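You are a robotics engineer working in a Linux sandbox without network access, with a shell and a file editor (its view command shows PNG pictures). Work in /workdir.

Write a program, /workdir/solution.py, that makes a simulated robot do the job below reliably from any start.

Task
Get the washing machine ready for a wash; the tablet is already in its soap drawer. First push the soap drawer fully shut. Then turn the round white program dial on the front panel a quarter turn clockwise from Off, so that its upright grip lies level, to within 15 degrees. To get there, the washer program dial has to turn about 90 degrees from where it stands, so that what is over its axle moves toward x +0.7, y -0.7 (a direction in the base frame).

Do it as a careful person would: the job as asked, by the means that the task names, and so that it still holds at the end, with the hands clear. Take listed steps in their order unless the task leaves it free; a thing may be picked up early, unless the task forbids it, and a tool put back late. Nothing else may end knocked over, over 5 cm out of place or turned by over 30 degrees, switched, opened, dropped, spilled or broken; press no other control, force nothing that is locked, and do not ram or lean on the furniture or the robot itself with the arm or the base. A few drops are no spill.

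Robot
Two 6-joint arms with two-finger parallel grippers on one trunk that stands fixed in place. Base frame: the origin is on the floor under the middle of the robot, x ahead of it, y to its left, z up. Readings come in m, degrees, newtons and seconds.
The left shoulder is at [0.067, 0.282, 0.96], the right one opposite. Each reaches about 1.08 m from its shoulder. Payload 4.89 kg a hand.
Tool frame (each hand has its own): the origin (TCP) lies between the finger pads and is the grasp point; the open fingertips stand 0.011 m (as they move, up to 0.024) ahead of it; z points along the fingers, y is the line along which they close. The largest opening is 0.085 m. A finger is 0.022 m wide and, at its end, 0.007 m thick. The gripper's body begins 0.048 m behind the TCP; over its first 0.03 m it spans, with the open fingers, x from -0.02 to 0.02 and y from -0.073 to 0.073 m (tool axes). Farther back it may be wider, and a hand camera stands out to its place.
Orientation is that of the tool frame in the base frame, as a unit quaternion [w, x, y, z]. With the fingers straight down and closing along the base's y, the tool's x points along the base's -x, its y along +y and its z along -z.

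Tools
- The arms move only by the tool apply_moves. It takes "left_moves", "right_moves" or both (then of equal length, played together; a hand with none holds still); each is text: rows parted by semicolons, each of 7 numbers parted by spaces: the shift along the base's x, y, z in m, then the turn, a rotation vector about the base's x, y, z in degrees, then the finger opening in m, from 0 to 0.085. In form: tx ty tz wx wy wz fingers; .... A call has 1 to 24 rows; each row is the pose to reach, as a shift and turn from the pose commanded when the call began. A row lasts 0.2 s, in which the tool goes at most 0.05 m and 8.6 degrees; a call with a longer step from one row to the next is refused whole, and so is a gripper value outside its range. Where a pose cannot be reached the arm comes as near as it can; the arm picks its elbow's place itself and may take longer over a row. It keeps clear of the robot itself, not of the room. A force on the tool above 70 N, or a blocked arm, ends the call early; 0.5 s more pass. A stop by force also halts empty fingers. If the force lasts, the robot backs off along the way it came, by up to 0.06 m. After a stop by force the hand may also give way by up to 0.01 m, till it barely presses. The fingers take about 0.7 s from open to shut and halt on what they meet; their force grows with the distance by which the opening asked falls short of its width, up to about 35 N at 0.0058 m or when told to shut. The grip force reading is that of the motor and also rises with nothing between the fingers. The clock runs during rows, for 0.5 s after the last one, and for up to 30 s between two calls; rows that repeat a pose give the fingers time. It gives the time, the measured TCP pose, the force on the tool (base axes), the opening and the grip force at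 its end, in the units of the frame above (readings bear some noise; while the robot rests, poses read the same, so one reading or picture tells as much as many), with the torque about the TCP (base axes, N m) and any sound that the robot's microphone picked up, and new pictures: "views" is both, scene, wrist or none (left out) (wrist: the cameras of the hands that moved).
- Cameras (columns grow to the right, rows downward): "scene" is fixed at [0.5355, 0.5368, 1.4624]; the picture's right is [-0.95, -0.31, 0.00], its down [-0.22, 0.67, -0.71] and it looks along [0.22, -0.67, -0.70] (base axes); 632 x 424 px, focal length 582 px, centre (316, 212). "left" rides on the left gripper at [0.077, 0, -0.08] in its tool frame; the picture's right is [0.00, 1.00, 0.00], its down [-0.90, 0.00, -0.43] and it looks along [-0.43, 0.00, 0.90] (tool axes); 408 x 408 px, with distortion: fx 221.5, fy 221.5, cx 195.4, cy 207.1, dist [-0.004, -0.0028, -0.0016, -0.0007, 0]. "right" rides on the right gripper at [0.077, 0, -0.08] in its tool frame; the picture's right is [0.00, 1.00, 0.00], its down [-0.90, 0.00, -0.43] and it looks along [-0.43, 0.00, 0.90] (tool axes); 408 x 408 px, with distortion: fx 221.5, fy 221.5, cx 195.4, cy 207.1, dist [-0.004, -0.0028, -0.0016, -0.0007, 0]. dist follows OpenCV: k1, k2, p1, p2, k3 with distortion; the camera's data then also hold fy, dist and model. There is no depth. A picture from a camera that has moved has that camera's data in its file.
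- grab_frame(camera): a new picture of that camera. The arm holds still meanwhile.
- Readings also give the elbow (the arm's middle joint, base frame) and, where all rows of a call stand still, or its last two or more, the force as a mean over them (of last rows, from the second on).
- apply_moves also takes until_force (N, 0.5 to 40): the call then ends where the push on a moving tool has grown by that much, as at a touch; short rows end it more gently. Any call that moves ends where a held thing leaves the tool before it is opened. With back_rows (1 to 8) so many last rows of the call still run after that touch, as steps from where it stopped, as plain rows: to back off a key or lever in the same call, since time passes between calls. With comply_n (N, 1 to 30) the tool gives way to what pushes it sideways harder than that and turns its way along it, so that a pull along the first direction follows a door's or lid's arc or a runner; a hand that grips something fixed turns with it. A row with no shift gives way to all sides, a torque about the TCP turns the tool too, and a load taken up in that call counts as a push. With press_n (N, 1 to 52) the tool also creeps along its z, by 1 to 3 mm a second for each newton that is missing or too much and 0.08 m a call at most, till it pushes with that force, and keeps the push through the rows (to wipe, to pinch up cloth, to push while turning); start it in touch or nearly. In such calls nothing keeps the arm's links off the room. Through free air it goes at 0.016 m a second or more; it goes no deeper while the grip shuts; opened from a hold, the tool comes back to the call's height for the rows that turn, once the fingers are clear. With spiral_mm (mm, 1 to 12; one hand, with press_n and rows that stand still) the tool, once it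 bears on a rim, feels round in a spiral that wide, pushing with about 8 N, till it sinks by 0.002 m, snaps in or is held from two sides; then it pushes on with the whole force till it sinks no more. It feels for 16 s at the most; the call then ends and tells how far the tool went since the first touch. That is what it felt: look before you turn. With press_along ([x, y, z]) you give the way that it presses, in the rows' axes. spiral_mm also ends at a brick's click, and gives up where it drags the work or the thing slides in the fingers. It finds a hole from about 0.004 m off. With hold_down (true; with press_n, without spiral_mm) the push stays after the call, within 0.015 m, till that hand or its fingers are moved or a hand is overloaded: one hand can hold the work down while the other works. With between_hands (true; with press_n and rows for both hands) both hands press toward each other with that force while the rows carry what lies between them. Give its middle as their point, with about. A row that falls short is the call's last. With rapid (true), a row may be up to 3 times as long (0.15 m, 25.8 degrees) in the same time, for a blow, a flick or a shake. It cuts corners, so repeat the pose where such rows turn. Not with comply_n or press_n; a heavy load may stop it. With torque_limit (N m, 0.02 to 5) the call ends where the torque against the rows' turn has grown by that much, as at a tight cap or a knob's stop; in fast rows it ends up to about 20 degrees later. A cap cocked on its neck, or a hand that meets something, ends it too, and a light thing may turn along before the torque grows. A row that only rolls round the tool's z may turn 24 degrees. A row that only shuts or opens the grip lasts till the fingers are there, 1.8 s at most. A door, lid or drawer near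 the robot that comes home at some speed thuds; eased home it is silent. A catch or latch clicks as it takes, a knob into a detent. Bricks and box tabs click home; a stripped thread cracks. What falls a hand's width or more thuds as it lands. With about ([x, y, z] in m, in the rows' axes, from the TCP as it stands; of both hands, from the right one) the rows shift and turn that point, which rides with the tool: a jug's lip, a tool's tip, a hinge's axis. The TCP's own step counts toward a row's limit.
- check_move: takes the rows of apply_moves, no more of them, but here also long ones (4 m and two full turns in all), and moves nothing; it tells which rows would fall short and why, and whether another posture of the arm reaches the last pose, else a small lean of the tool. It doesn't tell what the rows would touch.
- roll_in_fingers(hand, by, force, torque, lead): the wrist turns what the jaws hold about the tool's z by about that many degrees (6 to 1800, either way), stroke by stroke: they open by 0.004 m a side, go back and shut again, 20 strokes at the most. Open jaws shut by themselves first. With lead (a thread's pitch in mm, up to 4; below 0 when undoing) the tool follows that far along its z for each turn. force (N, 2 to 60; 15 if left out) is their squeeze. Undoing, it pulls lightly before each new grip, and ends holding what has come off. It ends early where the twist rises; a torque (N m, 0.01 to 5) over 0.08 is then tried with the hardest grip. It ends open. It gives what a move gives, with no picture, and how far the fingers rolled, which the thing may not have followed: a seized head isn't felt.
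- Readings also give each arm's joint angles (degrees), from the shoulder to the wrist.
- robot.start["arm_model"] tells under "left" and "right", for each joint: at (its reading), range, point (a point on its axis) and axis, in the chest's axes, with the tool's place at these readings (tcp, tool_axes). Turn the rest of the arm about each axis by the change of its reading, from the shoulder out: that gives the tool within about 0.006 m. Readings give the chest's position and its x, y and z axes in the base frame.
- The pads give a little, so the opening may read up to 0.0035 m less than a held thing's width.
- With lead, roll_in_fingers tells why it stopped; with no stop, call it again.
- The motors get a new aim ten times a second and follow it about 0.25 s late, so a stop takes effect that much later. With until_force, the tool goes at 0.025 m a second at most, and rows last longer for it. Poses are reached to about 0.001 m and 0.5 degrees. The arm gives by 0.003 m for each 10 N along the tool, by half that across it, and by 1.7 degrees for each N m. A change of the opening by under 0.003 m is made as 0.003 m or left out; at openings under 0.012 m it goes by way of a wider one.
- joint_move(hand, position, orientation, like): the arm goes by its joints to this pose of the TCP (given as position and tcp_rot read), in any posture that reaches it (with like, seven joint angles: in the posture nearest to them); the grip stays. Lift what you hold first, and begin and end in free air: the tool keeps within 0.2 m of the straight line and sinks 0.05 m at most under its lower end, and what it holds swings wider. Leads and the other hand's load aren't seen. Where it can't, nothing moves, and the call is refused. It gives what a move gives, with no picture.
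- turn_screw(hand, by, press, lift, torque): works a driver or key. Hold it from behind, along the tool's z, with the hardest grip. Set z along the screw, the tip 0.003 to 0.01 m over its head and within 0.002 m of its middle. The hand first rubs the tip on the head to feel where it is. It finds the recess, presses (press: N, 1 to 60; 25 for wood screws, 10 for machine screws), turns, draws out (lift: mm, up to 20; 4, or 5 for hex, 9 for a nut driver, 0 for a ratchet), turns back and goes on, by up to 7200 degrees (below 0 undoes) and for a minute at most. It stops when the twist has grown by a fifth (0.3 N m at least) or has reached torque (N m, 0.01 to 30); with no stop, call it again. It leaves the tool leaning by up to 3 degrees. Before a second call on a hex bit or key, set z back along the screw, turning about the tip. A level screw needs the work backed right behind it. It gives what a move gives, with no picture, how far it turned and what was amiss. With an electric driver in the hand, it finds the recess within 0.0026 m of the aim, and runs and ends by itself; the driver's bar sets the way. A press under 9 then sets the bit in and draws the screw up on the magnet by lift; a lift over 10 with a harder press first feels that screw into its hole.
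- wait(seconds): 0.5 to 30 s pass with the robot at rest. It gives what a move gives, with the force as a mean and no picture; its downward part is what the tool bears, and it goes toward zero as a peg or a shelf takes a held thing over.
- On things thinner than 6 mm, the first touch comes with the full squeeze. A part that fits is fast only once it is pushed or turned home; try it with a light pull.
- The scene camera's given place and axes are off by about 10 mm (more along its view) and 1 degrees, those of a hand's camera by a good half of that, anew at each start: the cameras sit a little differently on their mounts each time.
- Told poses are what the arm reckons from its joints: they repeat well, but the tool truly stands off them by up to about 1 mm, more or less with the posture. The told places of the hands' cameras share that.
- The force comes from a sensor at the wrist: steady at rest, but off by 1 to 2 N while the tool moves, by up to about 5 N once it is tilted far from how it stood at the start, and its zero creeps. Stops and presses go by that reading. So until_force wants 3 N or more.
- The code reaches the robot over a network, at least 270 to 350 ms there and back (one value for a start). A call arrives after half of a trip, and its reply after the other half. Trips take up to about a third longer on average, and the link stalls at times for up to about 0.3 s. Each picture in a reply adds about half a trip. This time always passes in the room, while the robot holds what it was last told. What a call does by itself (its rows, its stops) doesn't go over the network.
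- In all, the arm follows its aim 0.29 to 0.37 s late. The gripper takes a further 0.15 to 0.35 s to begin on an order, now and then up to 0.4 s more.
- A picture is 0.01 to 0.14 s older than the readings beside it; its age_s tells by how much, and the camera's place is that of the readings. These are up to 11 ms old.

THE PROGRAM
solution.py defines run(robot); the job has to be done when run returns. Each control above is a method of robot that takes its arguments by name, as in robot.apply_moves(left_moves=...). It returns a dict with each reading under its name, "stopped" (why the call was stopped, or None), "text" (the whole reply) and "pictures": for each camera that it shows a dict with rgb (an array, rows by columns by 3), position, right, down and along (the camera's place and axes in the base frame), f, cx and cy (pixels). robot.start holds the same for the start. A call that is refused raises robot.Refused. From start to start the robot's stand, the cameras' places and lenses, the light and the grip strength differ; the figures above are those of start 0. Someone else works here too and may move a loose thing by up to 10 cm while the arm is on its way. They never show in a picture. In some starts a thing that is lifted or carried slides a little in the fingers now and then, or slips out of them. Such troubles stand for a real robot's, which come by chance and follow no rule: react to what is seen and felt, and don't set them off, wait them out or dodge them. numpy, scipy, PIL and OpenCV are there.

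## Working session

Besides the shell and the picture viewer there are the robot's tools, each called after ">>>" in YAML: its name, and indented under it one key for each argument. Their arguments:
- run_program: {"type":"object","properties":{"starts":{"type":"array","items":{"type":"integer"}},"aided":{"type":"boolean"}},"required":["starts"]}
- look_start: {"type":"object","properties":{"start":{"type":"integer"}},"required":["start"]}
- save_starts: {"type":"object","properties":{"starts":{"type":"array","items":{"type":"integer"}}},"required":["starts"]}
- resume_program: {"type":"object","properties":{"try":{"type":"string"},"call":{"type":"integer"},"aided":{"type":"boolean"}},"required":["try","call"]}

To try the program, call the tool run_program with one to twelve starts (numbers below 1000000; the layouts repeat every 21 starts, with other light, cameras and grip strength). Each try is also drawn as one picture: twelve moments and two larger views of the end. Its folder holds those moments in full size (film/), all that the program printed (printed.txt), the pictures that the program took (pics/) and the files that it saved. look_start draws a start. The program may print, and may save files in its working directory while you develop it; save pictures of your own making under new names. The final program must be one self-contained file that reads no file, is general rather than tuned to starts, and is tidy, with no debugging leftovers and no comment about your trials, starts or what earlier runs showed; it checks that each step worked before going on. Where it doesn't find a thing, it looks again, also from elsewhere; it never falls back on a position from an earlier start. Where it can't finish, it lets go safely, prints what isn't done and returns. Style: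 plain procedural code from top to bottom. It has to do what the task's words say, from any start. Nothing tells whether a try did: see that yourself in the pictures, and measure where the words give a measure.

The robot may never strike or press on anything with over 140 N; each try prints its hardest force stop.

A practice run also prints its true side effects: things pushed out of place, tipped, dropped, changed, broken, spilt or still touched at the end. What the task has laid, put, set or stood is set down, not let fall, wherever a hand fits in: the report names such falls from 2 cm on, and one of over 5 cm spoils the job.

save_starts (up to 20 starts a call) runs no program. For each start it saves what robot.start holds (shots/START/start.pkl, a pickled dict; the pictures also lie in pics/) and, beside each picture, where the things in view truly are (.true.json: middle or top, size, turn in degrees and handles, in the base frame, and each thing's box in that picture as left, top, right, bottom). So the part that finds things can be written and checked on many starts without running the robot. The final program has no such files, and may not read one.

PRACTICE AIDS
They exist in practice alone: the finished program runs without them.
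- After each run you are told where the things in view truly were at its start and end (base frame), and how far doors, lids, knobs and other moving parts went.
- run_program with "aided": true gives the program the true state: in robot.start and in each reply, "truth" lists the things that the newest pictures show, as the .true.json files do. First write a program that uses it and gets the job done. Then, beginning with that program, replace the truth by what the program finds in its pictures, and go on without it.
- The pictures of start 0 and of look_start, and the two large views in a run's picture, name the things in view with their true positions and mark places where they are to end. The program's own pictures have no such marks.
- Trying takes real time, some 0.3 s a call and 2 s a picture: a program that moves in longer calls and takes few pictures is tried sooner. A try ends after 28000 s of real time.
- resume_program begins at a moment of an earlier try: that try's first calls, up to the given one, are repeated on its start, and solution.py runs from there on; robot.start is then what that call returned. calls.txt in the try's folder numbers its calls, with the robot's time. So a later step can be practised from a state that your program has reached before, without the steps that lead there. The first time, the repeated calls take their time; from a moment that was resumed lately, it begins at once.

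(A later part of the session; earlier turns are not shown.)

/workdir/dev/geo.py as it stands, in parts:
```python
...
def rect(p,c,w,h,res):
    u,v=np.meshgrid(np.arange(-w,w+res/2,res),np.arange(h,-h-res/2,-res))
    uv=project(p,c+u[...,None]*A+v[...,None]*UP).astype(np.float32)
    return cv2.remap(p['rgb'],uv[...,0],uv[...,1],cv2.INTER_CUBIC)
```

>>> run_program:
  starts: [1,2,3,4,7,8,10,14,17,19,22,27]
  aided: true

```text
start 1: the program ran to its end; ended at 59 s after 20 calls; force stops 0; side effects: none; picture: runs/006_start1/film.png
truly, at the start (base frame, m): soap drawer middle [0.732, 0.16, 0.812], slid to 0.1 (shut 0.0, open 0.17); washer program dial middle [0.876, 0.058, 0.82], turned to 0.0 degrees (shut 0.0, open 300.0); single door key middle [0.611, 0.452, 0.911], turned -75.0 degrees; yellow lighter trigger middle [0.607, 0.524, 0.916], slid to -0.0 (shut 0.0, open 0.004); yellow lighter middle [0.624, 0.553, 0.916], turned -107.0 degrees; teal cleaning cloth middle [0.724, 0.64, 0.927], its own corners [[0.776, 0.657, 0.913], [0.723, 0.519, 0.935], [0.657, 0.521, 0.913], [0.66, 0.75, 0.913]], 39% lying open; laundry tablet middle [0.774, 0.202, 0.797], turned -45.0 degrees; house key bunch middle [0.907, 0.184, 0.906], turned -104.0 degrees; takeaway tub lid middle [1.029, 0.491, 0.951], turned 35.0 degrees; takeaway tub middle [1.029, 0.491, 0.925], turned 35.0 degrees; right kitchen drawer middle [0.604, 0.684, 0.775], slid to 0.0 (shut 0.0, open 0.38); brown hall door middle [0.724, -0.604, 1.159], turned to 0.0 degrees (shut 0.0, open 92.0); washer power button middle [0.969, -0.03, 0.792], slid to -0.0 (shut 0.0, open 0.003); shed key bunch middle [1.082, 0.24, 0.926], turned -129.0 degrees; hardback housekeeping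 book middle [1.071, 0.251, 0.91], turned 35.0 degrees
truly, at the end (base frame, m): soap drawer middle [0.803, 0.231, 0.812], slid to -0.0 (shut 0.0, open 0.17); washer program dial middle [0.876, 0.058, 0.82], turned to 89.9 degrees (shut 0.0, open 300.0); single door key middle [0.611, 0.452, 0.911], turned -75.0 degrees; yellow lighter trigger middle [0.607, 0.524, 0.916], slid to -0.0 (shut 0.0, open 0.004); washer power button middle [0.969, -0.03, 0.792], slid to -0.0 (shut 0.0, open 0.003); house key bunch middle [0.907, 0.184, 0.906], turned -104.0 degrees; yellow lighter middle [0.624, 0.553, 0.916], turned -107.0 degrees; bicycle key bunch middle [1.025, 0.058, 0.906], turned -170.0 degrees; teal cleaning cloth middle [0.724, 0.64, 0.927], its own corners [[0.776, 0.657, 0.913], [0.723, 0.519, 0.935], [0.657, 0.521, 0.913], [0.66, 0.75, 0.913]], 39% lying open; laundry tablet middle [0.844, 0.273, 0.797], turned -45.0 degrees; shed key bunch middle [1.082, 0.24, 0.926], turned -129.0 degrees; hardback housekeeping book middle [1.071, 0.251, 0.91], turned 35.0 degrees; takeaway tub middle [1.029, 0.491, 0.977], turned 35.0 degrees; takeaway tub lid middle [1.029, 0.491, 0.951], turned 35.0 degrees; takeaway tub middle [1.029, 0.491, 0.925], turned 35.0 degrees; washing machine door middle [0.849, 0.061, 0.513], turned to 0.0 degrees (shut 0.0, open 115.0)
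truly, parts that move: soap drawer slides from 0 (shut) to 170 (open) mm: 100 at the start, -0 to 100 on the way, -0 at the end; washer program dial turns from 0 (shut) to 300 (open) degrees: 0 at the start, 0 to 89.9 on the way, 89.9 at the end; yellow lighter trigger slides from 0 (shut) to 4 (open) mm: -0 at the start, -0 to -0 on the way, -0 at the end; right kitchen drawer slides from 0 (shut) to 380 (open) mm: 0 at the start, 0 to 0 on the way, 0 at the end; brown hall door turns from 0 (shut) to 92 (open) degrees: 0 at the start, 0 to 0 on the way, 0 at the end; washer power button slides from 0 (shut) to 3 (open) mm: -0 at the start, -0 to -0 on the way, -0 at the end; washing machine tap turns from 0 (shut) to 90 (open) degrees: 90 at the start, 90 to 90 on the way, 90 at the end; washing machine door turns from 0 (shut) to 115 (open) degrees: 0 at the start, 0 to 0 on the way, 0 at the end
push 15.8 stopped in row 18  [-0.1651 -0.0158  0.0199] F [ 1.3 -1.8  2. ] T [-0.07  0.01  0.12] 0.0 17.7 -0.0 0.0 ['heard: click']
touch 43.0 stopped in row 11  [ 0.0004 -0.0356  0.0005] F [-0.4 -1.2  1.5] T [-0.15 -0.02 -0.09] 0.0256 0.2 -0.0 0.0 []
grip 46.1 None [ 0.0011 -0.0399  0.    ] F [1.8 1.1 1.7] T [ 0.18  0.01 -0.26] 0.0088 27.0 -0.0 0.2 []
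open 51.4 None [-0.001  -0.0387  0.0013] F [-0.8 -0.4  1.7] T [-0.11 -0.01 -0.11] 0.026 0.0 -0.0 89.9 []

start 2: the program ran to its end; ended at 61 s after 20 calls; force stops 0; side effects: none; picture: runs/006_start2/film.png
truly, at the start (base frame, m): soap drawer middle [0.697, 0.125, 0.812], slid to 0.1 (shut 0.0, open 0.17); washer program dial middle [0.84, 0.023, 0.82], turned to 0.0 degrees (shut 0.0, open 300.0); single door key middle [0.575, 0.416, 0.911], turned -75.0 degrees; house key bunch middle [0.872, 0.149, 0.906], turned -104.0 degrees; laundry tablet middle [0.738, 0.167, 0.797], turned -45.0 degrees; brown hall door middle [0.688, -0.64, 1.159], turned to 0.0 degrees (shut 0.0, open 92.0); bicycle key bunch middle [0.99, 0.023, 0.906], turned -170.0 degrees
truly, at the end (base frame, m): soap drawer middle [0.767, 0.196, 0.812], slid to -0.0 (shut 0.0, open 0.17); washer program dial middle [0.84, 0.023, 0.82], turned to 90.1 degrees (shut 0.0, open 300.0); house key bunch middle [0.872, 0.149, 0.906], turned -104.0 degrees; bicycle key bunch middle [0.99, 0.023, 0.906], turned -170.0 degrees; single door key middle [0.575, 0.416, 0.911], turned -75.0 degrees; laundry tablet middle [0.809, 0.238, 0.797], turned -45.0 degrees; shed key bunch middle [1.046, 0.204, 0.926], turned -129.0 degrees; hardback housekeeping book middle [1.036, 0.216, 0.91], turned 35.0 degrees; washing machine door middle [0.814, 0.026, 0.513], turned to 0.0 degrees (shut 0.0, open 115.0)
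truly, parts that move: soap drawer slides from 0 (shut) to 170 (open) mm: 100 at the start, -0 to 100 on the way, -0 at the end; washer program dial turns from 0 (shut) to 300 (open) degrees: 0 at the start, 0 to 90.1 on the way, 90.1 at the end; brown hall door turns from 0 (shut) to 92 (open) degrees: 0 at the start, 0 to 0 on the way, 0 at the end; washer power button slides from 0 (shut) to 3 (open) mm: -0 at the start, -0 to -0 on the way, -0 at the end; washing machine door turns from 0 (shut) to 115 (open) degrees: 0 at the start, 0 to 0 on the way, 0 at the end; washer start button slides from 0 (shut) to 3 (open) mm: -0 at the start, -0 to -0 on the way, -0 at the end
push 15.6 stopped in row 17  [-0.1646 -0.0158  0.0199] F [-5.  -6.2  1.9] T [ 0.11 -0.11 -0.74] 0.0 16.5 -0.0 0.0 ['heard: click']
touch 43.4 stopped in row 11  [ 0.0004 -0.036  -0.0003] F [-6.  -5.9  0.7] T [-0.07  0.07 -0.89] 0.026 0.0 -0.0 0.0 []
grip 46.7 None [ 0.0003 -0.0403  0.    ] F [-3.9 -5.4  1.6] T [-0.3   0.06 -0.93] 0.0088 26.8 -0.0 0.0 []
open 52.1 None [-0.0001 -0.0395 -0.0011] F [-6.4 -5.2  0.4] T [-0.03  0.07 -0.94] 0.026 0.1 -0.0 90.1 []

start 3: the program ran to its end; ended at 59 s after 20 calls; force stops 0; side effects: none; picture: runs/006_start3/film.png
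truly, at the start (base frame, m): soap drawer middle [0.626, 0.125, 0.812], slid to 0.1 (shut 0.0, open 0.17); washer program dial middle [0.769, 0.023, 0.82], turned to 0.0 degrees (shut 0.0, open 300.0); single door key middle [0.505, 0.416, 0.911], turned -75.0 degrees; yellow lighter trigger middle [0.501, 0.488, 0.916], slid to -0.0 (shut 0.0, open 0.004); yellow lighter middle [0.518, 0.518, 0.916], turned -107.0 degrees; house key bunch middle [0.801, 0.149, 0.906], turned -104.0 degrees; laundry tablet middle [0.668, 0.167, 0.797], turned -45.0 degrees; teal cleaning cloth middle [0.618, 0.604, 0.927], its own corners [[0.67, 0.622, 0.913], [0.617, 0.484, 0.935], [0.551, 0.486, 0.913], [0.554, 0.714, 0.913]], 39% lying open; washer power button middle [0.863, -0.065, 0.792], slid to -0.0 (shut 0.0, open 0.003); washer start button middle [0.923, -0.125, 0.792], slid to -0.0 (shut 0.0, open 0.003); takeaway tub middle [0.923, 0.456, 0.977], turned 35.0 degrees; bicycle key bunch middle [0.919, 0.023, 0.906], turned -170.0 degrees; takeaway tub lid middle [0.923, 0.456, 0.951], turned 35.0 degrees; takeaway tub middle [0.923, 0.456, 0.925], turned 35.0 degrees; shed key bunch middle [0.976, 0.204, 0.926], turned -129.0 degrees
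truly, at the end (base frame, m): soap drawer middle [0.697, 0.196, 0.812], slid to -0.0 (shut 0.0, open 0.17); washer program dial middle [0.769, 0.023, 0.82], turned to 89.8 degrees (shut 0.0, open 300.0); washer power button middle [0.863, -0.065, 0.792], slid to -0.0 (shut 0.0, open 0.003); house key bunch middle [0.801, 0.149, 0.906], turned -104.0 degrees; single door key middle [0.505, 0.416, 0.911], turned -75.0 degrees; bicycle key bunch middle [0.919, 0.023, 0.906], turned -170.0 degrees; yellow lighter trigger middle [0.501, 0.488, 0.916], slid to -0.0 (shut 0.0, open 0.004); yellow lighter middle [0.518, 0.518, 0.916], turned -107.0 degrees; laundry tablet middle [0.738, 0.238, 0.797], turned -45.0 degrees; teal cleaning cloth middle [0.618, 0.604, 0.927], its own corners [[0.67, 0.622, 0.913], [0.617, 0.484, 0.935], [0.551, 0.486, 0.913], [0.554, 0.714, 0.913]], 39% lying open; shed key bunch middle [0.976, 0.204, 0.926], turned -129.0 degrees; hardback housekeeping book middle [0.965, 0.216, 0.91], turned 35.0 degrees; washing machine door middle [0.743, 0.026, 0.513], turned to 0.0 degrees (shut 0.0, open 115.0); takeaway tub middle [0.923, 0.456, 0.977], turned 35.0 degrees; takeaway tub lid middle [0.923, 0.456, 0.951], turned 35.0 degrees; takeaway tub middle [0.923, 0.456, 0.925], turned 35.0 degrees
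truly, parts that move: soap drawer slides from 0 (shut) to 170 (open) mm: 100 at the start, -0 to 100 on the way, -0 at the end; washer program dial turns from 0 (shut) to 300 (open) degrees: 0 at the start, 0 to 89.8 on the way, 89.8 at the end; yellow lighter trigger slides from 0 (shut) to 4 (open) mm: -0 at the start, -0 to -0 on the way, -0 at the end; washer power button slides from 0 (shut) to 3 (open) mm: -0 at the start, -0 to -0 on the way, -0 at the end; washer start button slides from 0 (shut) to 3 (open) mm: -0 at the start, -0 to -0 on the way, -0 at the end; brown hall door turns from 0 (shut) to 92 (open) degrees: 0 at the start, 0 to 0 on the way, 0 at the end; washing machine door turns from 0 (shut) to 115 (open) degrees: 0 at the start, 0 to 0 on the way, 0 at the end
push 15.7 stopped in row 18  [-0.1653 -0.0156  0.02  ] F [2.6 0.5 4.7] T [-0.61  0.13  0.41] 0.0 25.2 -0.0 0.0 ['heard: click']
touch 42.6 stopped in row 11  [-0.0005 -0.0357  0.0001] F [2.6 0.4 5.5] T [-0.69  0.05  0.44] 0.0258 0.2 -0.0 0.0 []
grip 45.8 None [ 0.0004 -0.0395  0.0002] F [ 4.7 -0.7  5.8] T [-0.64  0.09  0.49] 0.0088 34.5 -0.0 0.0 []
open 51.1 None [-0.0029 -0.0395  0.0005] F [2.6 1.2 5.6] T [-0.71  0.06  0.49] 0.0255 0.1 -0.0 89.8 []

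start 4: the program ran to its end; ended at 59 s after 20 calls; force stops 0; side effects: none; picture: runs/006_start4/film.png
truly, at the start (base frame, m): soap drawer middle [0.732, 0.16, 0.812], slid to 0.1 (shut 0.0, open 0.17); washer program dial middle [0.876, 0.058, 0.82], turned to 0.0 degrees (shut 0.0, open 300.0); single door key middle [0.611, 0.452, 0.911], turned -75.0 degrees; yellow lighter trigger middle [0.607, 0.524, 0.916], slid to -0.0 (shut 0.0, open 0.004); yellow lighter middle [0.624, 0.553, 0.916], turned -107.0 degrees; teal cleaning cloth middle [0.724, 0.64, 0.927], its own corners [[0.776, 0.657, 0.913], [0.723, 0.519, 0.935], [0.657, 0.521, 0.913], [0.66, 0.75, 0.913]], 39% lying open; laundry tablet middle [0.774, 0.202, 0.797], turned -45.0 degrees; house key bunch middle [0.907, 0.184, 0.906], turned -104.0 degrees; right kitchen drawer middle [0.604, 0.684, 0.775], slid to 0.0 (shut 0.0, open 0.38); washer power button middle [0.969, -0.03, 0.792], slid to -0.0 (shut 0.0, open 0.003); washer start button middle [1.029, -0.09, 0.792], slid to -0.0 (shut 0.0, open 0.003); bicycle key bunch middle [1.025, 0.058, 0.906], turned -170.0 degrees
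truly, at the end (base frame, m): soap drawer middle [0.803, 0.231, 0.812], slid to -0.0 (shut 0.0, open 0.17); washer program dial middle [0.876, 0.058, 0.82], turned to 90.0 degrees (shut 0.0, open 300.0); single door key middle [0.611, 0.452, 0.911], turned -75.0 degrees; yellow lighter trigger middle [0.607, 0.524, 0.916], slid to -0.0 (shut 0.0, open 0.004); yellow lighter middle [0.624, 0.553, 0.916], turned -107.0 degrees; washer power button middle [0.969, -0.03, 0.792], slid to -0.0 (shut 0.0, open 0.003); house key bunch middle [0.907, 0.184, 0.906], turned -104.0 degrees; bicycle key bunch middle [1.025, 0.058, 0.906], turned -170.0 degrees; teal cleaning cloth middle [0.724, 0.64, 0.927], its own corners [[0.776, 0.657, 0.913], [0.723, 0.519, 0.935], [0.657, 0.521, 0.913], [0.66, 0.75, 0.913]], 39% lying open; laundry tablet middle [0.844, 0.273, 0.797], turned -45.0 degrees; hardback housekeeping book middle [1.071, 0.251, 0.91], turned 35.0 degrees; right kitchen drawer middle [0.604, 0.684, 0.775], slid to 0.0 (shut 0.0, open 0.38); washing machine door middle [0.849, 0.061, 0.513], turned to 0.0 degrees (shut 0.0, open 115.0)
truly, parts that move: soap drawer slides from 0 (shut) to 170 (open) mm: 100 at the start, -0 to 100 on the way, -0 at the end; washer program dial turns from 0 (shut) to 300 (open) degrees: 0 at the start, 0 to 90 on the way, 90 at the end; yellow lighter trigger slides from 0 (shut) to 4 (open) mm: -0 at the start, -0 to -0 on the way, -0 at the end; right kitchen drawer slides from 0 (shut) to 380 (open) mm: 0 at the start, 0 to 0 on the way, 0 at the end; washer power button slides from 0 (shut) to 3 (open) mm: -0 at the start, -0 to -0 on the way, -0 at the end; washer start button slides from 0 (shut) to 3 (open) mm: -0 at the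 start, -0 to -0 on the way, -0 at the end; brown hall door turns from 0 (shut) to 92 (open) degrees: 0 at the start, 0 to 0 on the way, 0 at the end; washing machine door turns from 0 (shut) to 115 (open) degrees: 0 at the start, 0 to 0 on the way, 0 at the end
push 15.9 stopped in row 18  [-0.165  -0.0154  0.0199] F [ 0.9 -3.   1. ] T [ 0.04 -0.    0.01] 0.0 24.9 -0.0 0.0 ['heard: click']
touch 42.6 stopped in row 11  [ 0.0005 -0.0357  0.0006] F [-0.  -2.7  0.3] T [-0.06 -0.01  0.04] 0.026 0.2 -0.0 0.2 []
grip 45.8 None [ 0.0001 -0.0397  0.0002] F [ 0.2 -2.2  0.9] T [-0.39 -0.01  0.07] 0.0088 34.5 -0.0 0.2 []
open 51.1 None [-0.0001 -0.0395  0.0029] F [-0.  -1.  -0.2] T [ 0.01 -0.01 -0.01] 0.0256 0.0 -0.0 90.0 []

start 7: the program ran to its end; ended at 61 s after 20 calls; force stops 0; side effects: none; picture: runs/006_start7/film.png
truly, at the start (base frame, m): soap drawer middle [0.732, 0.16, 0.812], slid to 0.1 (shut 0.0, open 0.17); washer program dial middle [0.876, 0.058, 0.82], turned to 0.0 degrees (shut 0.0, open 300.0); single door key middle [0.611, 0.452, 0.911], turned -75.0 degrees; laundry tablet middle [0.774, 0.202, 0.797], turned -45.0 degrees; house key bunch middle [0.907, 0.184, 0.906], turned -104.0 degrees; hardback housekeeping book middle [1.071, 0.251, 0.91], turned 35.0 degrees; takeaway tub middle [1.029, 0.491, 0.925], turned 35.0 degrees; bicycle key bunch middle [1.025, 0.058, 0.906], turned -170.0 degrees
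truly, at the end (base frame, m): soap drawer middle [0.803, 0.231, 0.812], slid to -0.0 (shut 0.0, open 0.17); washer program dial middle [0.876, 0.058, 0.82], turned to 90.1 degrees (shut 0.0, open 300.0); washer power button middle [0.969, -0.03, 0.792], slid to -0.0 (shut 0.0, open 0.003); single door key middle [0.611, 0.452, 0.911], turned -75.0 degrees; house key bunch middle [0.907, 0.184, 0.906], turned -104.0 degrees; bicycle key bunch middle [1.025, 0.058, 0.906], turned -170.0 degrees; laundry tablet middle [0.844, 0.273, 0.797], turned -45.0 degrees; hardback housekeeping book middle [1.071, 0.251, 0.91], turned 35.0 degrees; washing machine door middle [0.849, 0.061, 0.513], turned to 0.0 degrees (shut 0.0, open 115.0); takeaway tub middle [1.029, 0.491, 0.925], turned 35.0 degrees
truly, parts that move: soap drawer slides from 0 (shut) to 170 (open) mm: 100 at the start, -0 to 100 on the way, -0 at the end; washer program dial turns from 0 (shut) to 300 (open) degrees: 0 at the start, 0 to 90.1 on the way, 90.1 at the end; brown hall door turns from 0 (shut) to 92 (open) degrees: 0 at the start, 0 to 0 on the way, 0 at the end; washer power button slides from 0 (shut) to 3 (open) mm: -0 at the start, -0 to -0 on the way, -0 at the end; washing machine door turns from 0 (shut) to 115 (open) degrees: 0 at the start, 0 to 0 on the way, 0 at the end; washer start button slides from 0 (shut) to 3 (open) mm: -0 at the start, -0 to -0 on the way, -0 at the end
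push 16.2 stopped in row 18  [-0.1645 -0.0153  0.0206] F [-1.6 -2.7 -2.6] T [ 0.48 -0.14 -0.41] 0.0 32.0 -0.0 0.0 ['heard: click']
touch 44.1 stopped in row 11  [ 0.0008 -0.0353  0.0006] F [-2.2 -2.2 -3.3] T [ 0.45 -0.06 -0.41] 0.026 0.1 -0.0 0.1 []
grip 47.4 None [ 0.0001 -0.0395  0.0008] F [-2.9 -0.6 -2.7] T [ 0.13 -0.05 -0.44] 0.0088 41.4 -0.0 0.1 []
open 52.9 None [ 0.0007 -0.0399  0.0016] F [-2.1 -1.3 -3.5] T [ 0.5  -0.06 -0.42] 0.0256 0.1 -0.0 90.1 []

start 8: the program ran to its end; ended at 59 s after 20 calls; force stops 0; side effects: none; picture: runs/006_start8/film.png
truly, at the start (base frame, m): soap drawer middle [0.697, 0.125, 0.812], slid to 0.1 (shut 0.0, open 0.17); washer program dial middle [0.84, 0.023, 0.82], turned to 0.0 degrees (shut 0.0, open 300.0); single door key middle [0.575, 0.417, 0.911], turned -75.0 degrees; laundry tablet middle [0.738, 0.167, 0.797], turned -45.0 degrees; house key bunch middle [0.872, 0.149, 0.906], turned -104.0 degrees; brown hall door middle [0.688, -0.639, 1.159], turned to 0.0 degrees (shut 0.0, open 92.0)
truly, at the end (base frame, m): soap drawer middle [0.767, 0.196, 0.812], slid to -0.0 (shut 0.0, open 0.17); washer program dial middle [0.84, 0.023, 0.82], turned to 90.0 degrees (shut 0.0, open 300.0); washer power button middle [0.933, -0.065, 0.792], slid to -0.0 (shut 0.0, open 0.003); house key bunch middle [0.872, 0.149, 0.906], turned -104.0 degrees; bicycle key bunch middle [0.99, 0.023, 0.906], turned -170.0 degrees; single door key middle [0.575, 0.417, 0.911], turned -75.0 degrees; laundry tablet middle [0.809, 0.238, 0.797], turned -45.0 degrees; shed key bunch middle [1.046, 0.205, 0.926], turned -129.0 degrees; hardback housekeeping book middle [1.036, 0.216, 0.91], turned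 35.0 degrees; washing machine door middle [0.814, 0.026, 0.513], turned to 0.0 degrees (shut 0.0, open 115.0)
truly, parts that move: soap drawer slides from 0 (shut) to 170 (open) mm: 100 at the start, -0 to 100 on the way, -0 at the end; washer program dial turns from 0 (shut) to 300 (open) degrees: 0 at the start, 0 to 90 on the way, 90 at the end; brown hall door turns from 0 (shut) to 92 (open) degrees: 0 at the start, 0 to 0 on the way, 0 at the end; washer power button slides from 0 (shut) to 3 (open) mm: -0 at the start, -0 to -0 on the way, -0 at the end; washing machine door turns from 0 (shut) to 115 (open) degrees: 0 at the start, 0 to 0 on the way, 0 at the end; washer start button slides from 0 (shut) to 3 (open) mm: -0 at the start, -0 to -0 on the way, -0 at the end
push 15.8 stopped in row 18  [-0.1653 -0.0158  0.02  ] F [ 0.7 -1.7  0.7] T [ 0.11 -0.06 -0.03] 0.0 21.0 -0.0 0.0 ['heard: click']
touch 42.6 stopped in row 11  [-0.0003 -0.0358 -0.0002] F [ 1.1 -1.1  0.6] T [-0.05 -0.12  0.06] 0.0259 0.0 -0.0 0.0 []
grip 45.8 None [-0.     -0.0397 -0.0002] F [1.1 0.8 1.1] T [ 0.13 -0.06  0.03] 0.0088 30.1 -0.0 0.4 []
open 51.2 None [-0.0004 -0.0396 -0.0009] F [ 0.7 -0.4  0.8] T [-0.06 -0.07  0.04] 0.0255 0.1 -0.0 90.0 []

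start 10: the program ran to its end; ended at 59 s after 20 calls; force stops 0; side effects: none; picture: runs/006_start10/film.png
truly, at the start (base frame, m): soap drawer middle [0.732, 0.16, 0.812], slid to 0.1 (shut 0.0, open 0.17); washer program dial middle [0.876, 0.058, 0.82], turned to 0.0 degrees (shut 0.0, open 300.0); single door key middle [0.611, 0.452, 0.911], turned -75.0 degrees; laundry tablet middle [0.774, 0.202, 0.797], turned -45.0 degrees; yellow lighter middle [0.624, 0.553, 0.916], turned -107.0 degrees; house key bunch middle [0.907, 0.184, 0.906], turned -104.0 degrees; washer power button middle [0.969, -0.03, 0.792], slid to -0.0 (shut 0.0, open 0.003); washer start button middle [1.029, -0.09, 0.792], slid to -0.0 (shut 0.0, open 0.003); bicycle key bunch middle [1.025, 0.058, 0.906], turned -170.0 degrees; right kitchen drawer middle [0.604, 0.684, 0.775], slid to 0.0 (shut 0.0, open 0.38)
truly, at the end (base frame, m): soap drawer middle [0.803, 0.231, 0.812], slid to -0.0 (shut 0.0, open 0.17); washer program dial middle [0.876, 0.058, 0.82], turned to 90.0 degrees (shut 0.0, open 300.0); single door key middle [0.611, 0.452, 0.911], turned -75.0 degrees; washer power button middle [0.969, -0.03, 0.792], slid to -0.0 (shut 0.0, open 0.003); house key bunch middle [0.907, 0.184, 0.906], turned -104.0 degrees; bicycle key bunch middle [1.025, 0.058, 0.906], turned -170.0 degrees; yellow lighter middle [0.624, 0.553, 0.916], turned -107.0 degrees; laundry tablet middle [0.844, 0.273, 0.797], turned -45.0 degrees; hardback housekeeping book middle [1.071, 0.251, 0.91], turned 35.0 degrees; washing machine door middle [0.849, 0.061, 0.513], turned to 0.0 degrees (shut 0.0, open 115.0); right kitchen drawer middle [0.604, 0.684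, 0.775], slid to 0.0 (shut 0.0, open 0.38)
truly, parts that move: soap drawer slides from 0 (shut) to 170 (open) mm: 100 at the start, -0 to 100 on the way, -0 at the end; washer program dial turns from 0 (shut) to 300 (open) degrees: 0 at the start, 0 to 90 on the way, 90 at the end; washer power button slides from 0 (shut) to 3 (open) mm: -0 at the start, -0 to -0 on the way, -0 at the end; washer start button slides from 0 (shut) to 3 (open) mm: -0 at the start, -0 to -0 on the way, -0 at the end; right kitchen drawer slides from 0 (shut) to 380 (open) mm: 0 at the start, 0 to 0 on the way, 0 at the end; brown hall door turns from 0 (shut) to 92 (open) degrees: 0 at the start, 0 to 0 on the way, 0 at the end; washing machine door turns from 0 (shut) to 115 (open) degrees: 0 at the start, 0 to 0 on the way, 0 at the end
push 15.9 stopped in row 18  [-0.1655 -0.0154  0.0205] F [-1.5 -1.9 -2.3] T [ 0.46 -0.12 -0.36] 0.0 10.2 -0.0 0.0 ['heard: click']
touch 42.8 stopped in row 11  [ 0.0003 -0.0355  0.0004] F [-1.9 -3.2 -2.3] T [ 0.31 -0.04 -0.4 ] 0.026 0.0 -0.0 0.0 []
grip 45.9 None [ 0.0006 -0.0391  0.0009] F [ 1.1 -0.2 -2.2] T [ 0.62 -0.04 -0.38] 0.0088 20.0 -0.0 0.0 []
open 51.7 None [-0.0011 -0.0396  0.0003] F [-2.  -2.8 -2.9] T [ 0.44 -0.03 -0.38] 0.026 0.0 -0.0 90.0 []

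start 14: the program ran to its end; ended at 60 s after 20 calls; force stops 0; side effects: none; picture: runs/006_start14/film.png
truly, at the start (base frame, m): soap drawer middle [0.732, 0.16, 0.812], slid to 0.1 (shut 0.0, open 0.17); washer program dial middle [0.876, 0.058, 0.82], turned to 0.0 degrees (shut 0.0, open 300.0); single door key middle [0.611, 0.452, 0.911], turned -75.0 degrees; laundry tablet middle [0.774, 0.202, 0.797], turned -45.0 degrees; house key bunch middle [0.907, 0.184, 0.906], turned -104.0 degrees; brown hall door middle [0.724, -0.604, 1.159], turned to 0.0 degrees (shut 0.0, open 92.0); washer power button middle [0.969, -0.03, 0.792], slid to -0.0 (shut 0.0, open 0.003)
truly, at the end (base frame, m): soap drawer middle [0.803, 0.231, 0.812], slid to -0.0 (shut 0.0, open 0.17); washer program dial middle [0.876, 0.058, 0.82], turned to 90.3 degrees (shut 0.0, open 300.0); washer power button middle [0.969, -0.03, 0.792], slid to -0.0 (shut 0.0, open 0.003); house key bunch middle [0.907, 0.184, 0.906], turned -104.0 degrees; bicycle key bunch middle [1.025, 0.058, 0.906], turned -170.0 degrees; single door key middle [0.611, 0.452, 0.911], turned -75.0 degrees; laundry tablet middle [0.844, 0.273, 0.797], turned -45.0 degrees; hardback housekeeping book middle [1.071, 0.251, 0.91], turned 35.0 degrees; washing machine door middle [0.849, 0.061, 0.513], turned to 0.0 degrees (shut 0.0, open 115.0)
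truly, parts that move: soap drawer slides from 0 (shut) to 170 (open) mm: 100 at the start, -0 to 100 on the way, -0 at the end; washer program dial turns from 0 (shut) to 300 (open) degrees: 0 at the start, 0 to 90.3 on the way, 90.3 at the end; brown hall door turns from 0 (shut) to 92 (open) degrees: 0 at the start, 0 to 0 on the way, 0 at the end; washer power button slides from 0 (shut) to 3 (open) mm: -0 at the start, -0 to -0 on the way, -0 at the end; washing machine door turns from 0 (shut) to 115 (open) degrees: 0 at the start, 0 to 0 on the way, 0 at the end; washer start button slides from 0 (shut) to 3 (open) mm: -0 at the start, -0 to -0 on the way, -0 at the end
push 16.2 stopped in row 18  [-0.1646 -0.0153  0.0199] F [ 3.1 -2.  -1.3] T [ 0.34 -0.    0.21] 0.0 33.5 -0.0 0.0 ['heard: click']
touch 43.6 stopped in row 11  [ 0.0002 -0.0356  0.0006] F [ 2.3 -0.2 -2.8] T [ 0.35 -0.1   0.21] 0.0256 0.0 -0.0 0.0 []
grip 47.0 None [-0.0002 -0.04    0.0004] F [ 2.2 -0.4 -2.5] T [ 0.14 -0.1   0.18] 0.009 43.1 -0.0 0.0 []
open 52.5 None [ 0.0007 -0.039   0.0009] F [ 2.5  0.5 -2.5] T [ 0.34 -0.1   0.22] 0.0256 0.2 -0.0 90.3 []

start 17: the program ran to its end; ended at 61 s after 20 calls; force stops 0; side effects: none; picture: runs/006_start17/film.png
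truly, at the start (base frame, m): soap drawer middle [0.697, 0.125, 0.812], slid to 0.1 (shut 0.0, open 0.17); washer program dial middle [0.84, 0.023, 0.82], turned to 0.0 degrees (shut 0.0, open 300.0); single door key middle [0.575, 0.416, 0.911], turned -75.0 degrees; house key bunch middle [0.872, 0.149, 0.906], turned -104.0 degrees; laundry tablet middle [0.738, 0.167, 0.797], turned -45.0 degrees; shed key bunch middle [1.046, 0.204, 0.926], turned -129.0 degrees; hardback housekeeping book middle [1.036, 0.216, 0.91], turned 35.0 degrees; takeaway tub middle [0.993, 0.456, 0.977], turned 35.0 degrees; takeaway tub lid middle [0.993, 0.456, 0.951], turned 35.0 degrees; bicycle key bunch middle [0.99, 0.023, 0.906], turned -170.0 degrees; takeaway tub middle [0.993, 0.456, 0.925], turned 35.0 degrees; washer power button middle [0.933, -0.065, 0.792], slid to -0.0 (shut 0.0, open 0.003); brown hall door middle [0.688, -0.64, 1.159], turned to 0.0 degrees (shut 0.0, open 92.0)
truly, at the end (base frame, m): soap drawer middle [0.767, 0.196, 0.812], slid to -0.0 (shut 0.0, open 0.17); washer program dial middle [0.84, 0.023, 0.82], turned to 90.0 degrees (shut 0.0, open 300.0); washer power button middle [0.933, -0.065, 0.792], slid to -0.0 (shut 0.0, open 0.003); house key bunch middle [0.872, 0.149, 0.906], turned -104.0 degrees; bicycle key bunch middle [0.99, 0.023, 0.906], turned -170.0 degrees; single door key middle [0.575, 0.416, 0.911], turned -75.0 degrees; washer start button middle [0.993, -0.125, 0.792], slid to -0.0 (shut 0.0, open 0.003); laundry tablet middle [0.809, 0.238, 0.797], turned -45.0 degrees; shed key bunch middle [1.046, 0.204, 0.926], turned -129.0 degrees; hardback housekeeping book middle [1.036, 0.216, 0.91], turned 35.0 degrees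; washing machine door middle [0.814, 0.026, 0.513], turned to 0.0 degrees (shut 0.0, open 115.0); takeaway tub middle [0.993, 0.456, 0.977], turned 35.0 degrees; takeaway tub lid middle [0.993, 0.456, 0.951], turned 35.0 degrees; takeaway tub middle [0.993, 0.456, 0.925], turned 35.0 degrees
truly, parts that move: soap drawer slides from 0 (shut) to 170 (open) mm: 100 at the start, -0 to 100 on the way, -0 at the end; washer program dial turns from 0 (shut) to 300 (open) degrees: 0 at the start, 0 to 90 on the way, 90 at the end; washer power button slides from 0 (shut) to 3 (open) mm: -0 at the start, -0 to -0 on the way, -0 at the end; brown hall door turns from 0 (shut) to 92 (open) degrees: 0 at the start, 0 to 0 on the way, 0 at the end; washing machine door turns from 0 (shut) to 115 (open) degrees: 0 at the start, 0 to 0 on the way, 0 at the end; washer start button slides from 0 (shut) to 3 (open) mm: -0 at the start, -0 to -0 on the way, -0 at the end
push 15.8 stopped in row 17  [-0.1646 -0.0158  0.0203] F [ 2.3 -2.7  0.4] T [0.01 0.09 0.37] 0.0 28.6 -0.0 0.0 ['heard: click']
touch 44.0 stopped in row 11  [ 0.0003 -0.0359 -0.0002] F [ 2.8 -3.4  1.2] T [-0.18  0.01  0.48] 0.0257 0.0 -0.0 0.0 []
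grip 47.4 None [ 0.0002 -0.0404 -0.0002] F [ 3.5 -0.4  1.1] T [0.44 0.06 0.44] 0.0089 39.0 -0.0 -0.0 []
open 53.1 None [ 0.0004 -0.0396 -0.0001] F [ 2.4 -1.6  0.8] T [-0.16  0.02  0.44] 0.0257 0.0 -0.0 90.0 []

start 19: the program ran to its end; ended at 61 s after 20 calls; force stops 0; side effects: none; picture: runs/006_start19/film.png
truly, at the start (base frame, m): soap drawer middle [0.697, 0.125, 0.812], slid to 0.1 (shut 0.0, open 0.17); washer program dial middle [0.84, 0.023, 0.82], turned to 0.0 degrees (shut 0.0, open 300.0); single door key middle [0.575, 0.416, 0.911], turned -75.0 degrees; yellow lighter trigger middle [0.572, 0.488, 0.916], slid to -0.0 (shut 0.0, open 0.004); yellow lighter middle [0.588, 0.518, 0.916], turned -107.0 degrees; laundry tablet middle [0.738, 0.167, 0.797], turned -45.0 degrees; house key bunch middle [0.872, 0.149, 0.906], turned -104.0 degrees; teal cleaning cloth middle [0.688, 0.604, 0.927], its own corners [[0.74, 0.622, 0.913], [0.687, 0.484, 0.935], [0.622, 0.486, 0.913], [0.625, 0.714, 0.913]], 39% lying open; washer power button middle [0.933, -0.065, 0.792], slid to -0.0 (shut 0.0, open 0.003); washer start button middle [0.993, -0.125, 0.792], slid to -0.0 (shut 0.0, open 0.003); takeaway tub middle [0.993, 0.456, 0.977], turned 35.0 degrees; takeaway tub lid middle [0.993, 0.456, 0.951], turned 35.0 degrees; takeaway tub middle [0.993, 0.456, 0.925], turned 35.0 degrees; brown hall door middle [0.688, -0.64, 1.159], turned to 0.0 degrees (shut 0.0, open 92.0); right kitchen drawer middle [0.569, 0.649, 0.775], slid to 0.0 (shut 0.0, open 0.38); hardback housekeeping book middle [1.036, 0.216, 0.91], turned 35.0 degrees
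truly, at the end (base frame, m): soap drawer middle [0.767, 0.196, 0.812], slid to -0.0 (shut 0.0, open 0.17); washer program dial middle [0.84, 0.023, 0.82], turned to 90.0 degrees (shut 0.0, open 300.0); single door key middle [0.575, 0.416, 0.911], turned -75.0 degrees; washer power button middle [0.933, -0.065, 0.792], slid to -0.0 (shut 0.0, open 0.003); yellow lighter trigger middle [0.572, 0.488, 0.916], slid to -0.0 (shut 0.0, open 0.004); house key bunch middle [0.872, 0.149, 0.906], turned -104.0 degrees; bicycle key bunch middle [0.99, 0.023, 0.906], turned -170.0 degrees; yellow lighter middle [0.588, 0.518, 0.916], turned -107.0 degrees; laundry tablet middle [0.809, 0.238, 0.797], turned -45.0 degrees; teal cleaning cloth middle [0.688, 0.604, 0.927], its own corners [[0.74, 0.622, 0.913], [0.687, 0.484, 0.935], [0.622, 0.486, 0.913], [0.625, 0.714, 0.913]], 39% lying open; hardback housekeeping book middle [1.036, 0.216, 0.91], turned 35.0 degrees; takeaway tub middle [0.993, 0.456, 0.977], turned 35.0 degrees; takeaway tub lid middle [0.993, 0.456, 0.951], turned 35.0 degrees; takeaway tub middle [0.993, 0.456, 0.925], turned 35.0 degrees; washing machine door middle [0.814, 0.026, 0.513], turned to 0.0 degrees (shut 0.0, open 115.0); right kitchen drawer middle [0.569, 0.649, 0.775], slid to 0.0 (shut 0.0, open 0.38)
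truly, parts that move: soap drawer slides from 0 (shut) to 170 (open) mm: 100 at the start, -0 to 100 on the way, -0 at the end; washer program dial turns from 0 (shut) to 300 (open) degrees: 0 at the start, 0 to 90.2 on the way, 90 at the end; yellow lighter trigger slides from 0 (shut) to 4 (open) mm: -0 at the start, -0 to -0 on the way, -0 at the end; washer power button slides from 0 (shut) to 3 (open) mm: -0 at the start, -0 to -0 on the way, -0 at the end; washer start button slides from 0 (shut) to 3 (open) mm: -0 at the start, -0 to -0 on the way, -0 at the end; brown hall door turns from 0 (shut) to 92 (open) degrees: 0 at the start, 0 to 0 on the way, 0 at the end; right kitchen drawer slides from 0 (shut) to 380 (open) mm: 0 at the start, 0 to 0 on the way, 0 at the end; washing machine tap turns from 0 (shut) to 90 (open) degrees: 90 at the start, 90 to 90 on the way, 90 at the end
push 15.7 stopped in row 18  [-0.164  -0.0157  0.0203] F [-3.  -0.7  3.1] T [-0.33 -0.18 -0.41] 0.0 34.5 -0.0 0.0 ['heard: click']
touch 43.5 stopped in row 11  [-0.0001 -0.0359 -0.0004] F [-3.1  0.4  3.6] T [-0.46 -0.05 -0.38] 0.0259 0.0 -0.0 0.0 []
grip 46.9 None [ 0.0004 -0.0397 -0.0002] F [-1.8  3.2  4. ] T [-0.24 -0.03 -0.48] 0.0089 44.3 -0.0 0.0 []
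open 52.4 None [ 0.0006 -0.0401 -0.0012] F [-2.9  1.5  3.6] T [-0.51 -0.03 -0.38] 0.0255 0.1 -0.0 90.0 []

start 22: the program ran to its end; ended at 58 s after 20 calls; force stops 0; side effects: none; picture: runs/006_start22/film.png
truly, at the start (base frame, m): soap drawer middle [0.732, 0.16, 0.812], slid to 0.1 (shut 0.0, open 0.17); washer program dial middle [0.876, 0.058, 0.82], turned to 0.0 degrees (shut 0.0, open 300.0); single door key middle [0.611, 0.452, 0.911], turned -75.0 degrees; yellow lighter trigger middle [0.607, 0.524, 0.916], slid to -0.0 (shut 0.0, open 0.004); yellow lighter middle [0.624, 0.553, 0.916], turned -107.0 degrees; laundry tablet middle [0.774, 0.202, 0.797], turned -45.0 degrees; house key bunch middle [0.907, 0.184, 0.906], turned -104.0 degrees; teal cleaning cloth middle [0.724, 0.64, 0.927], its own corners [[0.776, 0.657, 0.913], [0.723, 0.519, 0.935], [0.657, 0.521, 0.913], [0.66, 0.75, 0.913]], 39% lying open
truly, at the end (base frame, m): soap drawer middle [0.803, 0.231, 0.812], slid to -0.0 (shut 0.0, open 0.17); washer program dial middle [0.876, 0.058, 0.82], turned to 89.9 degrees (shut 0.0, open 300.0); washer power button middle [0.969, -0.03, 0.792], slid to -0.0 (shut 0.0, open 0.003); house key bunch middle [0.907, 0.184, 0.906], turned -104.0 degrees; bicycle key bunch middle [1.025, 0.058, 0.906], turned -170.0 degrees; single door key middle [0.611, 0.452, 0.911], turned -75.0 degrees; yellow lighter trigger middle [0.607, 0.524, 0.916], slid to -0.0 (shut 0.0, open 0.004); laundry tablet middle [0.844, 0.273, 0.797], turned -45.0 degrees; yellow lighter middle [0.624, 0.553, 0.916], turned -107.0 degrees; shed key bunch middle [1.082, 0.24, 0.926], turned -129.0 degrees; hardback housekeeping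 book middle [1.071, 0.251, 0.91], turned 35.0 degrees; teal cleaning cloth middle [0.724, 0.64, 0.927], its own corners [[0.776, 0.657, 0.913], [0.723, 0.519, 0.935], [0.657, 0.521, 0.913], [0.66, 0.75, 0.913]], 39% lying open; washing machine door middle [0.849, 0.061, 0.513], turned to 0.0 degrees (shut 0.0, open 115.0)
truly, parts that move: soap drawer slides from 0 (shut) to 170 (open) mm: 100 at the start, -0 to 100 on the way, -0 at the end; washer program dial turns from 0 (shut) to 300 (open) degrees: 0 at the start, 0 to 90.1 on the way, 89.9 at the end; yellow lighter trigger slides from 0 (shut) to 4 (open) mm: -0 at the start, -0 to -0 on the way, -0 at the end; brown hall door turns from 0 (shut) to 92 (open) degrees: 0 at the start, 0 to 0 on the way, 0 at the end; washer power button slides from 0 (shut) to 3 (open) mm: -0 at the start, -0 to -0 on the way, -0 at the end; washing machine door turns from 0 (shut) to 115 (open) degrees: 0 at the start, 0 to 0 on the way, 0 at the end; washer start button slides from 0 (shut) to 3 (open) mm: -0 at the start, -0 to -0 on the way, -0 at the end
push 15.8 stopped in row 17  [-0.1648 -0.0154  0.0203] F [-0.2 -3.3  1.3] T [ 0.08 -0.09 -0.1 ] 0.0 21.9 -0.0 0.0 ['heard: click']
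touch 42.3 stopped in row 11  [ 0.0001 -0.0355  0.0006] F [-1.2 -3.5  1.5] T [-0.12 -0.08 -0.16] 0.026 0.0 -0.0 0.0 []
grip 45.4 None [ 0.0004 -0.0387  0.0007] F [-3.1 -1.   3.3] T [-0.06 -0.06 -0.21] 0.0088 32.3 -0.0 0.4 []
open 50.7 None [-0.0008 -0.0406  0.0007] F [-0.8 -2.3  1.6] T [-0.07 -0.06 -0.13] 0.0256 0.0 -0.0 89.9 []

start 27: the program ran to its end; ended at 60 s after 20 calls; force stops 0; side effects: none; picture: runs/006_start27/film.png
truly, at the start (base frame, m): soap drawer middle [0.626, 0.125, 0.812], slid to 0.1 (shut 0.0, open 0.17); washer program dial middle [0.769, 0.023, 0.82], turned to 0.0 degrees (shut 0.0, open 300.0); house key bunch middle [0.801, 0.149, 0.906], turned -104.0 degrees; takeaway tub middle [0.923, 0.456, 0.977], turned 35.0 degrees; single door key middle [0.505, 0.416, 0.911], turned -75.0 degrees; takeaway tub lid middle [0.923, 0.456, 0.951], turned 35.0 degrees; laundry tablet middle [0.668, 0.167, 0.797], turned -45.0 degrees; takeaway tub middle [0.923, 0.456, 0.925], turned 35.0 degrees; shed key bunch middle [0.976, 0.204, 0.926], turned -129.0 degrees; hardback housekeeping book middle [0.965, 0.216, 0.91], turned 35.0 degrees; yellow lighter trigger middle [0.501, 0.488, 0.916], slid to -0.0 (shut 0.0, open 0.004); yellow lighter middle [0.518, 0.518, 0.916], turned -107.0 degrees; teal cleaning cloth middle [0.618, 0.604, 0.927], its own corners [[0.67, 0.622, 0.913], [0.617, 0.484, 0.935], [0.551, 0.486, 0.913], [0.554, 0.714, 0.913]], 39% lying open; bicycle key bunch middle [0.919, 0.023, 0.906], turned -170.0 degrees; washer power button middle [0.863, -0.065, 0.792], slid to -0.0 (shut 0.0, open 0.003); washer instruction sheet middle [1.106, 0.328, 0.9], its own corners [[1.123, 0.201,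 0.9], [1.232, 0.302, 0.9], [1.088, 0.455, 0.9], [0.98, 0.354, 0.901]], 100% lying open
truly, at the end (base frame, m): soap drawer middle [0.697, 0.196, 0.812], slid to -0.0 (shut 0.0, open 0.17); washer program dial middle [0.769, 0.023, 0.82], turned to 89.9 degrees (shut 0.0, open 300.0); washer power button middle [0.863, -0.065, 0.792], slid to -0.0 (shut 0.0, open 0.003); house key bunch middle [0.801, 0.149, 0.906], turned -104.0 degrees; bicycle key bunch middle [0.919, 0.023, 0.906], turned -170.0 degrees; takeaway tub middle [0.923, 0.456, 0.977], turned 35.0 degrees; single door key middle [0.505, 0.416, 0.911], turned -75.0 degrees; takeaway tub lid middle [0.923, 0.456, 0.951], turned 35.0 degrees; takeaway tub middle [0.923, 0.456, 0.925], turned 35.0 degrees; shed key bunch middle [0.976, 0.204, 0.926], turned -129.0 degrees; hardback housekeeping book middle [0.965, 0.216, 0.91], turned 35.0 degrees; yellow lighter trigger middle [0.501, 0.488, 0.916], slid to -0.0 (shut 0.0, open 0.004); yellow lighter middle [0.518, 0.518, 0.916], turned -107.0 degrees; teal cleaning cloth middle [0.618, 0.604, 0.927], its own corners [[0.67, 0.622, 0.913], [0.617, 0.484, 0.935], [0.551, 0.486, 0.913], [0.554, 0.714, 0.913]], 39% lying open; washing machine door middle [0.743, 0.026, 0.513], turned to 0.0 degrees (shut 0.0, open 115.0); washer instruction sheet middle [1.106, 0.328, 0.9], its own corners [[1.123, 0.201, 0.9], [1.232, 0.302, 0.9], [1.088, 0.455, 0.9], [0.98, 0.354, 0.901]], 100% lying open
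truly, parts that move: soap drawer slides from 0 (shut) to 170 (open) mm: 100 at the start, -0 to 100 on the way, -0 at the end; washer program dial turns from 0 (shut) to 300 (open) degrees: 0 at the start, 0 to 89.9 on the way, 89.9 at the end; yellow lighter trigger slides from 0 (shut) to 4 (open) mm: -0 at the start, -0 to -0 on the way, -0 at the end; washer power button slides from 0 (shut) to 3 (open) mm: -0 at the start, -0 to -0 on the way, -0 at the end; washing machine tap turns from 0 (shut) to 90 (open) degrees: 90 at the start, 90 to 90 on the way, 90 at the end; washing machine door turns from 0 (shut) to 115 (open) degrees: 0 at the start, 0 to 0 on the way, 0 at the end; washer start button slides from 0 (shut) to 3 (open) mm: -0 at the start, -0 to -0 on the way, -0 at the end
push 15.6 stopped in row 18  [-0.1649 -0.0158  0.0197] F [1.2 0.5 1.6] T [-0.25  0.05  0.13] 0.0 14.8 -0.0 0.0 ['heard: click']
touch 43.0 stopped in row 11  [-0.0004 -0.0358 -0.0002] F [0.5 0.4 2.5] T [-0.41 -0.    0.06] 0.0259 0.1 -0.0 -0.0 []
grip 46.1 None [ 0.0006 -0.0398 -0.0007] F [3.7 1.2 3.2] T [-0.69  0.01  0.04] 0.0086 24.7 -0.0 0.3 []
open 51.5 None [-0.0015 -0.0388 -0.0003] F [0.9 1.5 2.1] T [-0.27  0.01  0.1 ] 0.0259 0.1 -0.0 89.9 []
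```

```bash
cd /workdir/dev; cat > data.py <<'E'
import pickle,glob,numpy as np,re
def load(pats=('005_*','006_*')):
    D={}
    for pat in pats:
      for f in sorted(glob.glob(f'/workdir/runs/{pat}/log.pkl')):
        L=pickle.load(open(f,'rb'))
        s=int(re.search(r'start(\d+)',f).group(1))
        T={t['name']:t for t in L[0]['truth']}
        D[s]=dict(piv=np.array(T['washer program dial']['pivot']),**{l['tag']:l['pictures']['right'] for l in L if l.get('pictures')})
    return D
def sheet(ims,n,path):
    import cv2
    ims=[i if i.ndim==3 else np.dstack([i]*3) for i in ims]
    while len(ims)%n: ims.append(ims[0]*0)
    cv2.imwrite(path,np.vstack([np.hstack(ims[i:i+n]) for i in range(0,len(ims),n)])[:,:,::-1])
E
python3 - <<'E'
from data import *; from geo import *
D=load(); print(list(D))
sheet([d['s1']['rgb'][::-1,::-1][100:330] for d in D.values()]+[D[s]['s2']['rgb'][::-1,::-1][100:330] for s in (0,3,27)],4,'a.png')
sheet([rect(d[k],d['piv']-.015*N,.045,.045,.0005) for k in ('d90','d-90','d0','e0') for d in list(D.values())[:7]]+[rect(d[k],d['piv']-.015*N,.045,.045,.0005) for k in ('d90','d-90','d0','e0') for d in list(D.values())[6:]],7,'b.png')
E
```

```text
[0, 1, 10, 14, 17, 19, 2, 22, 27, 3, 4, 7, 8]
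```

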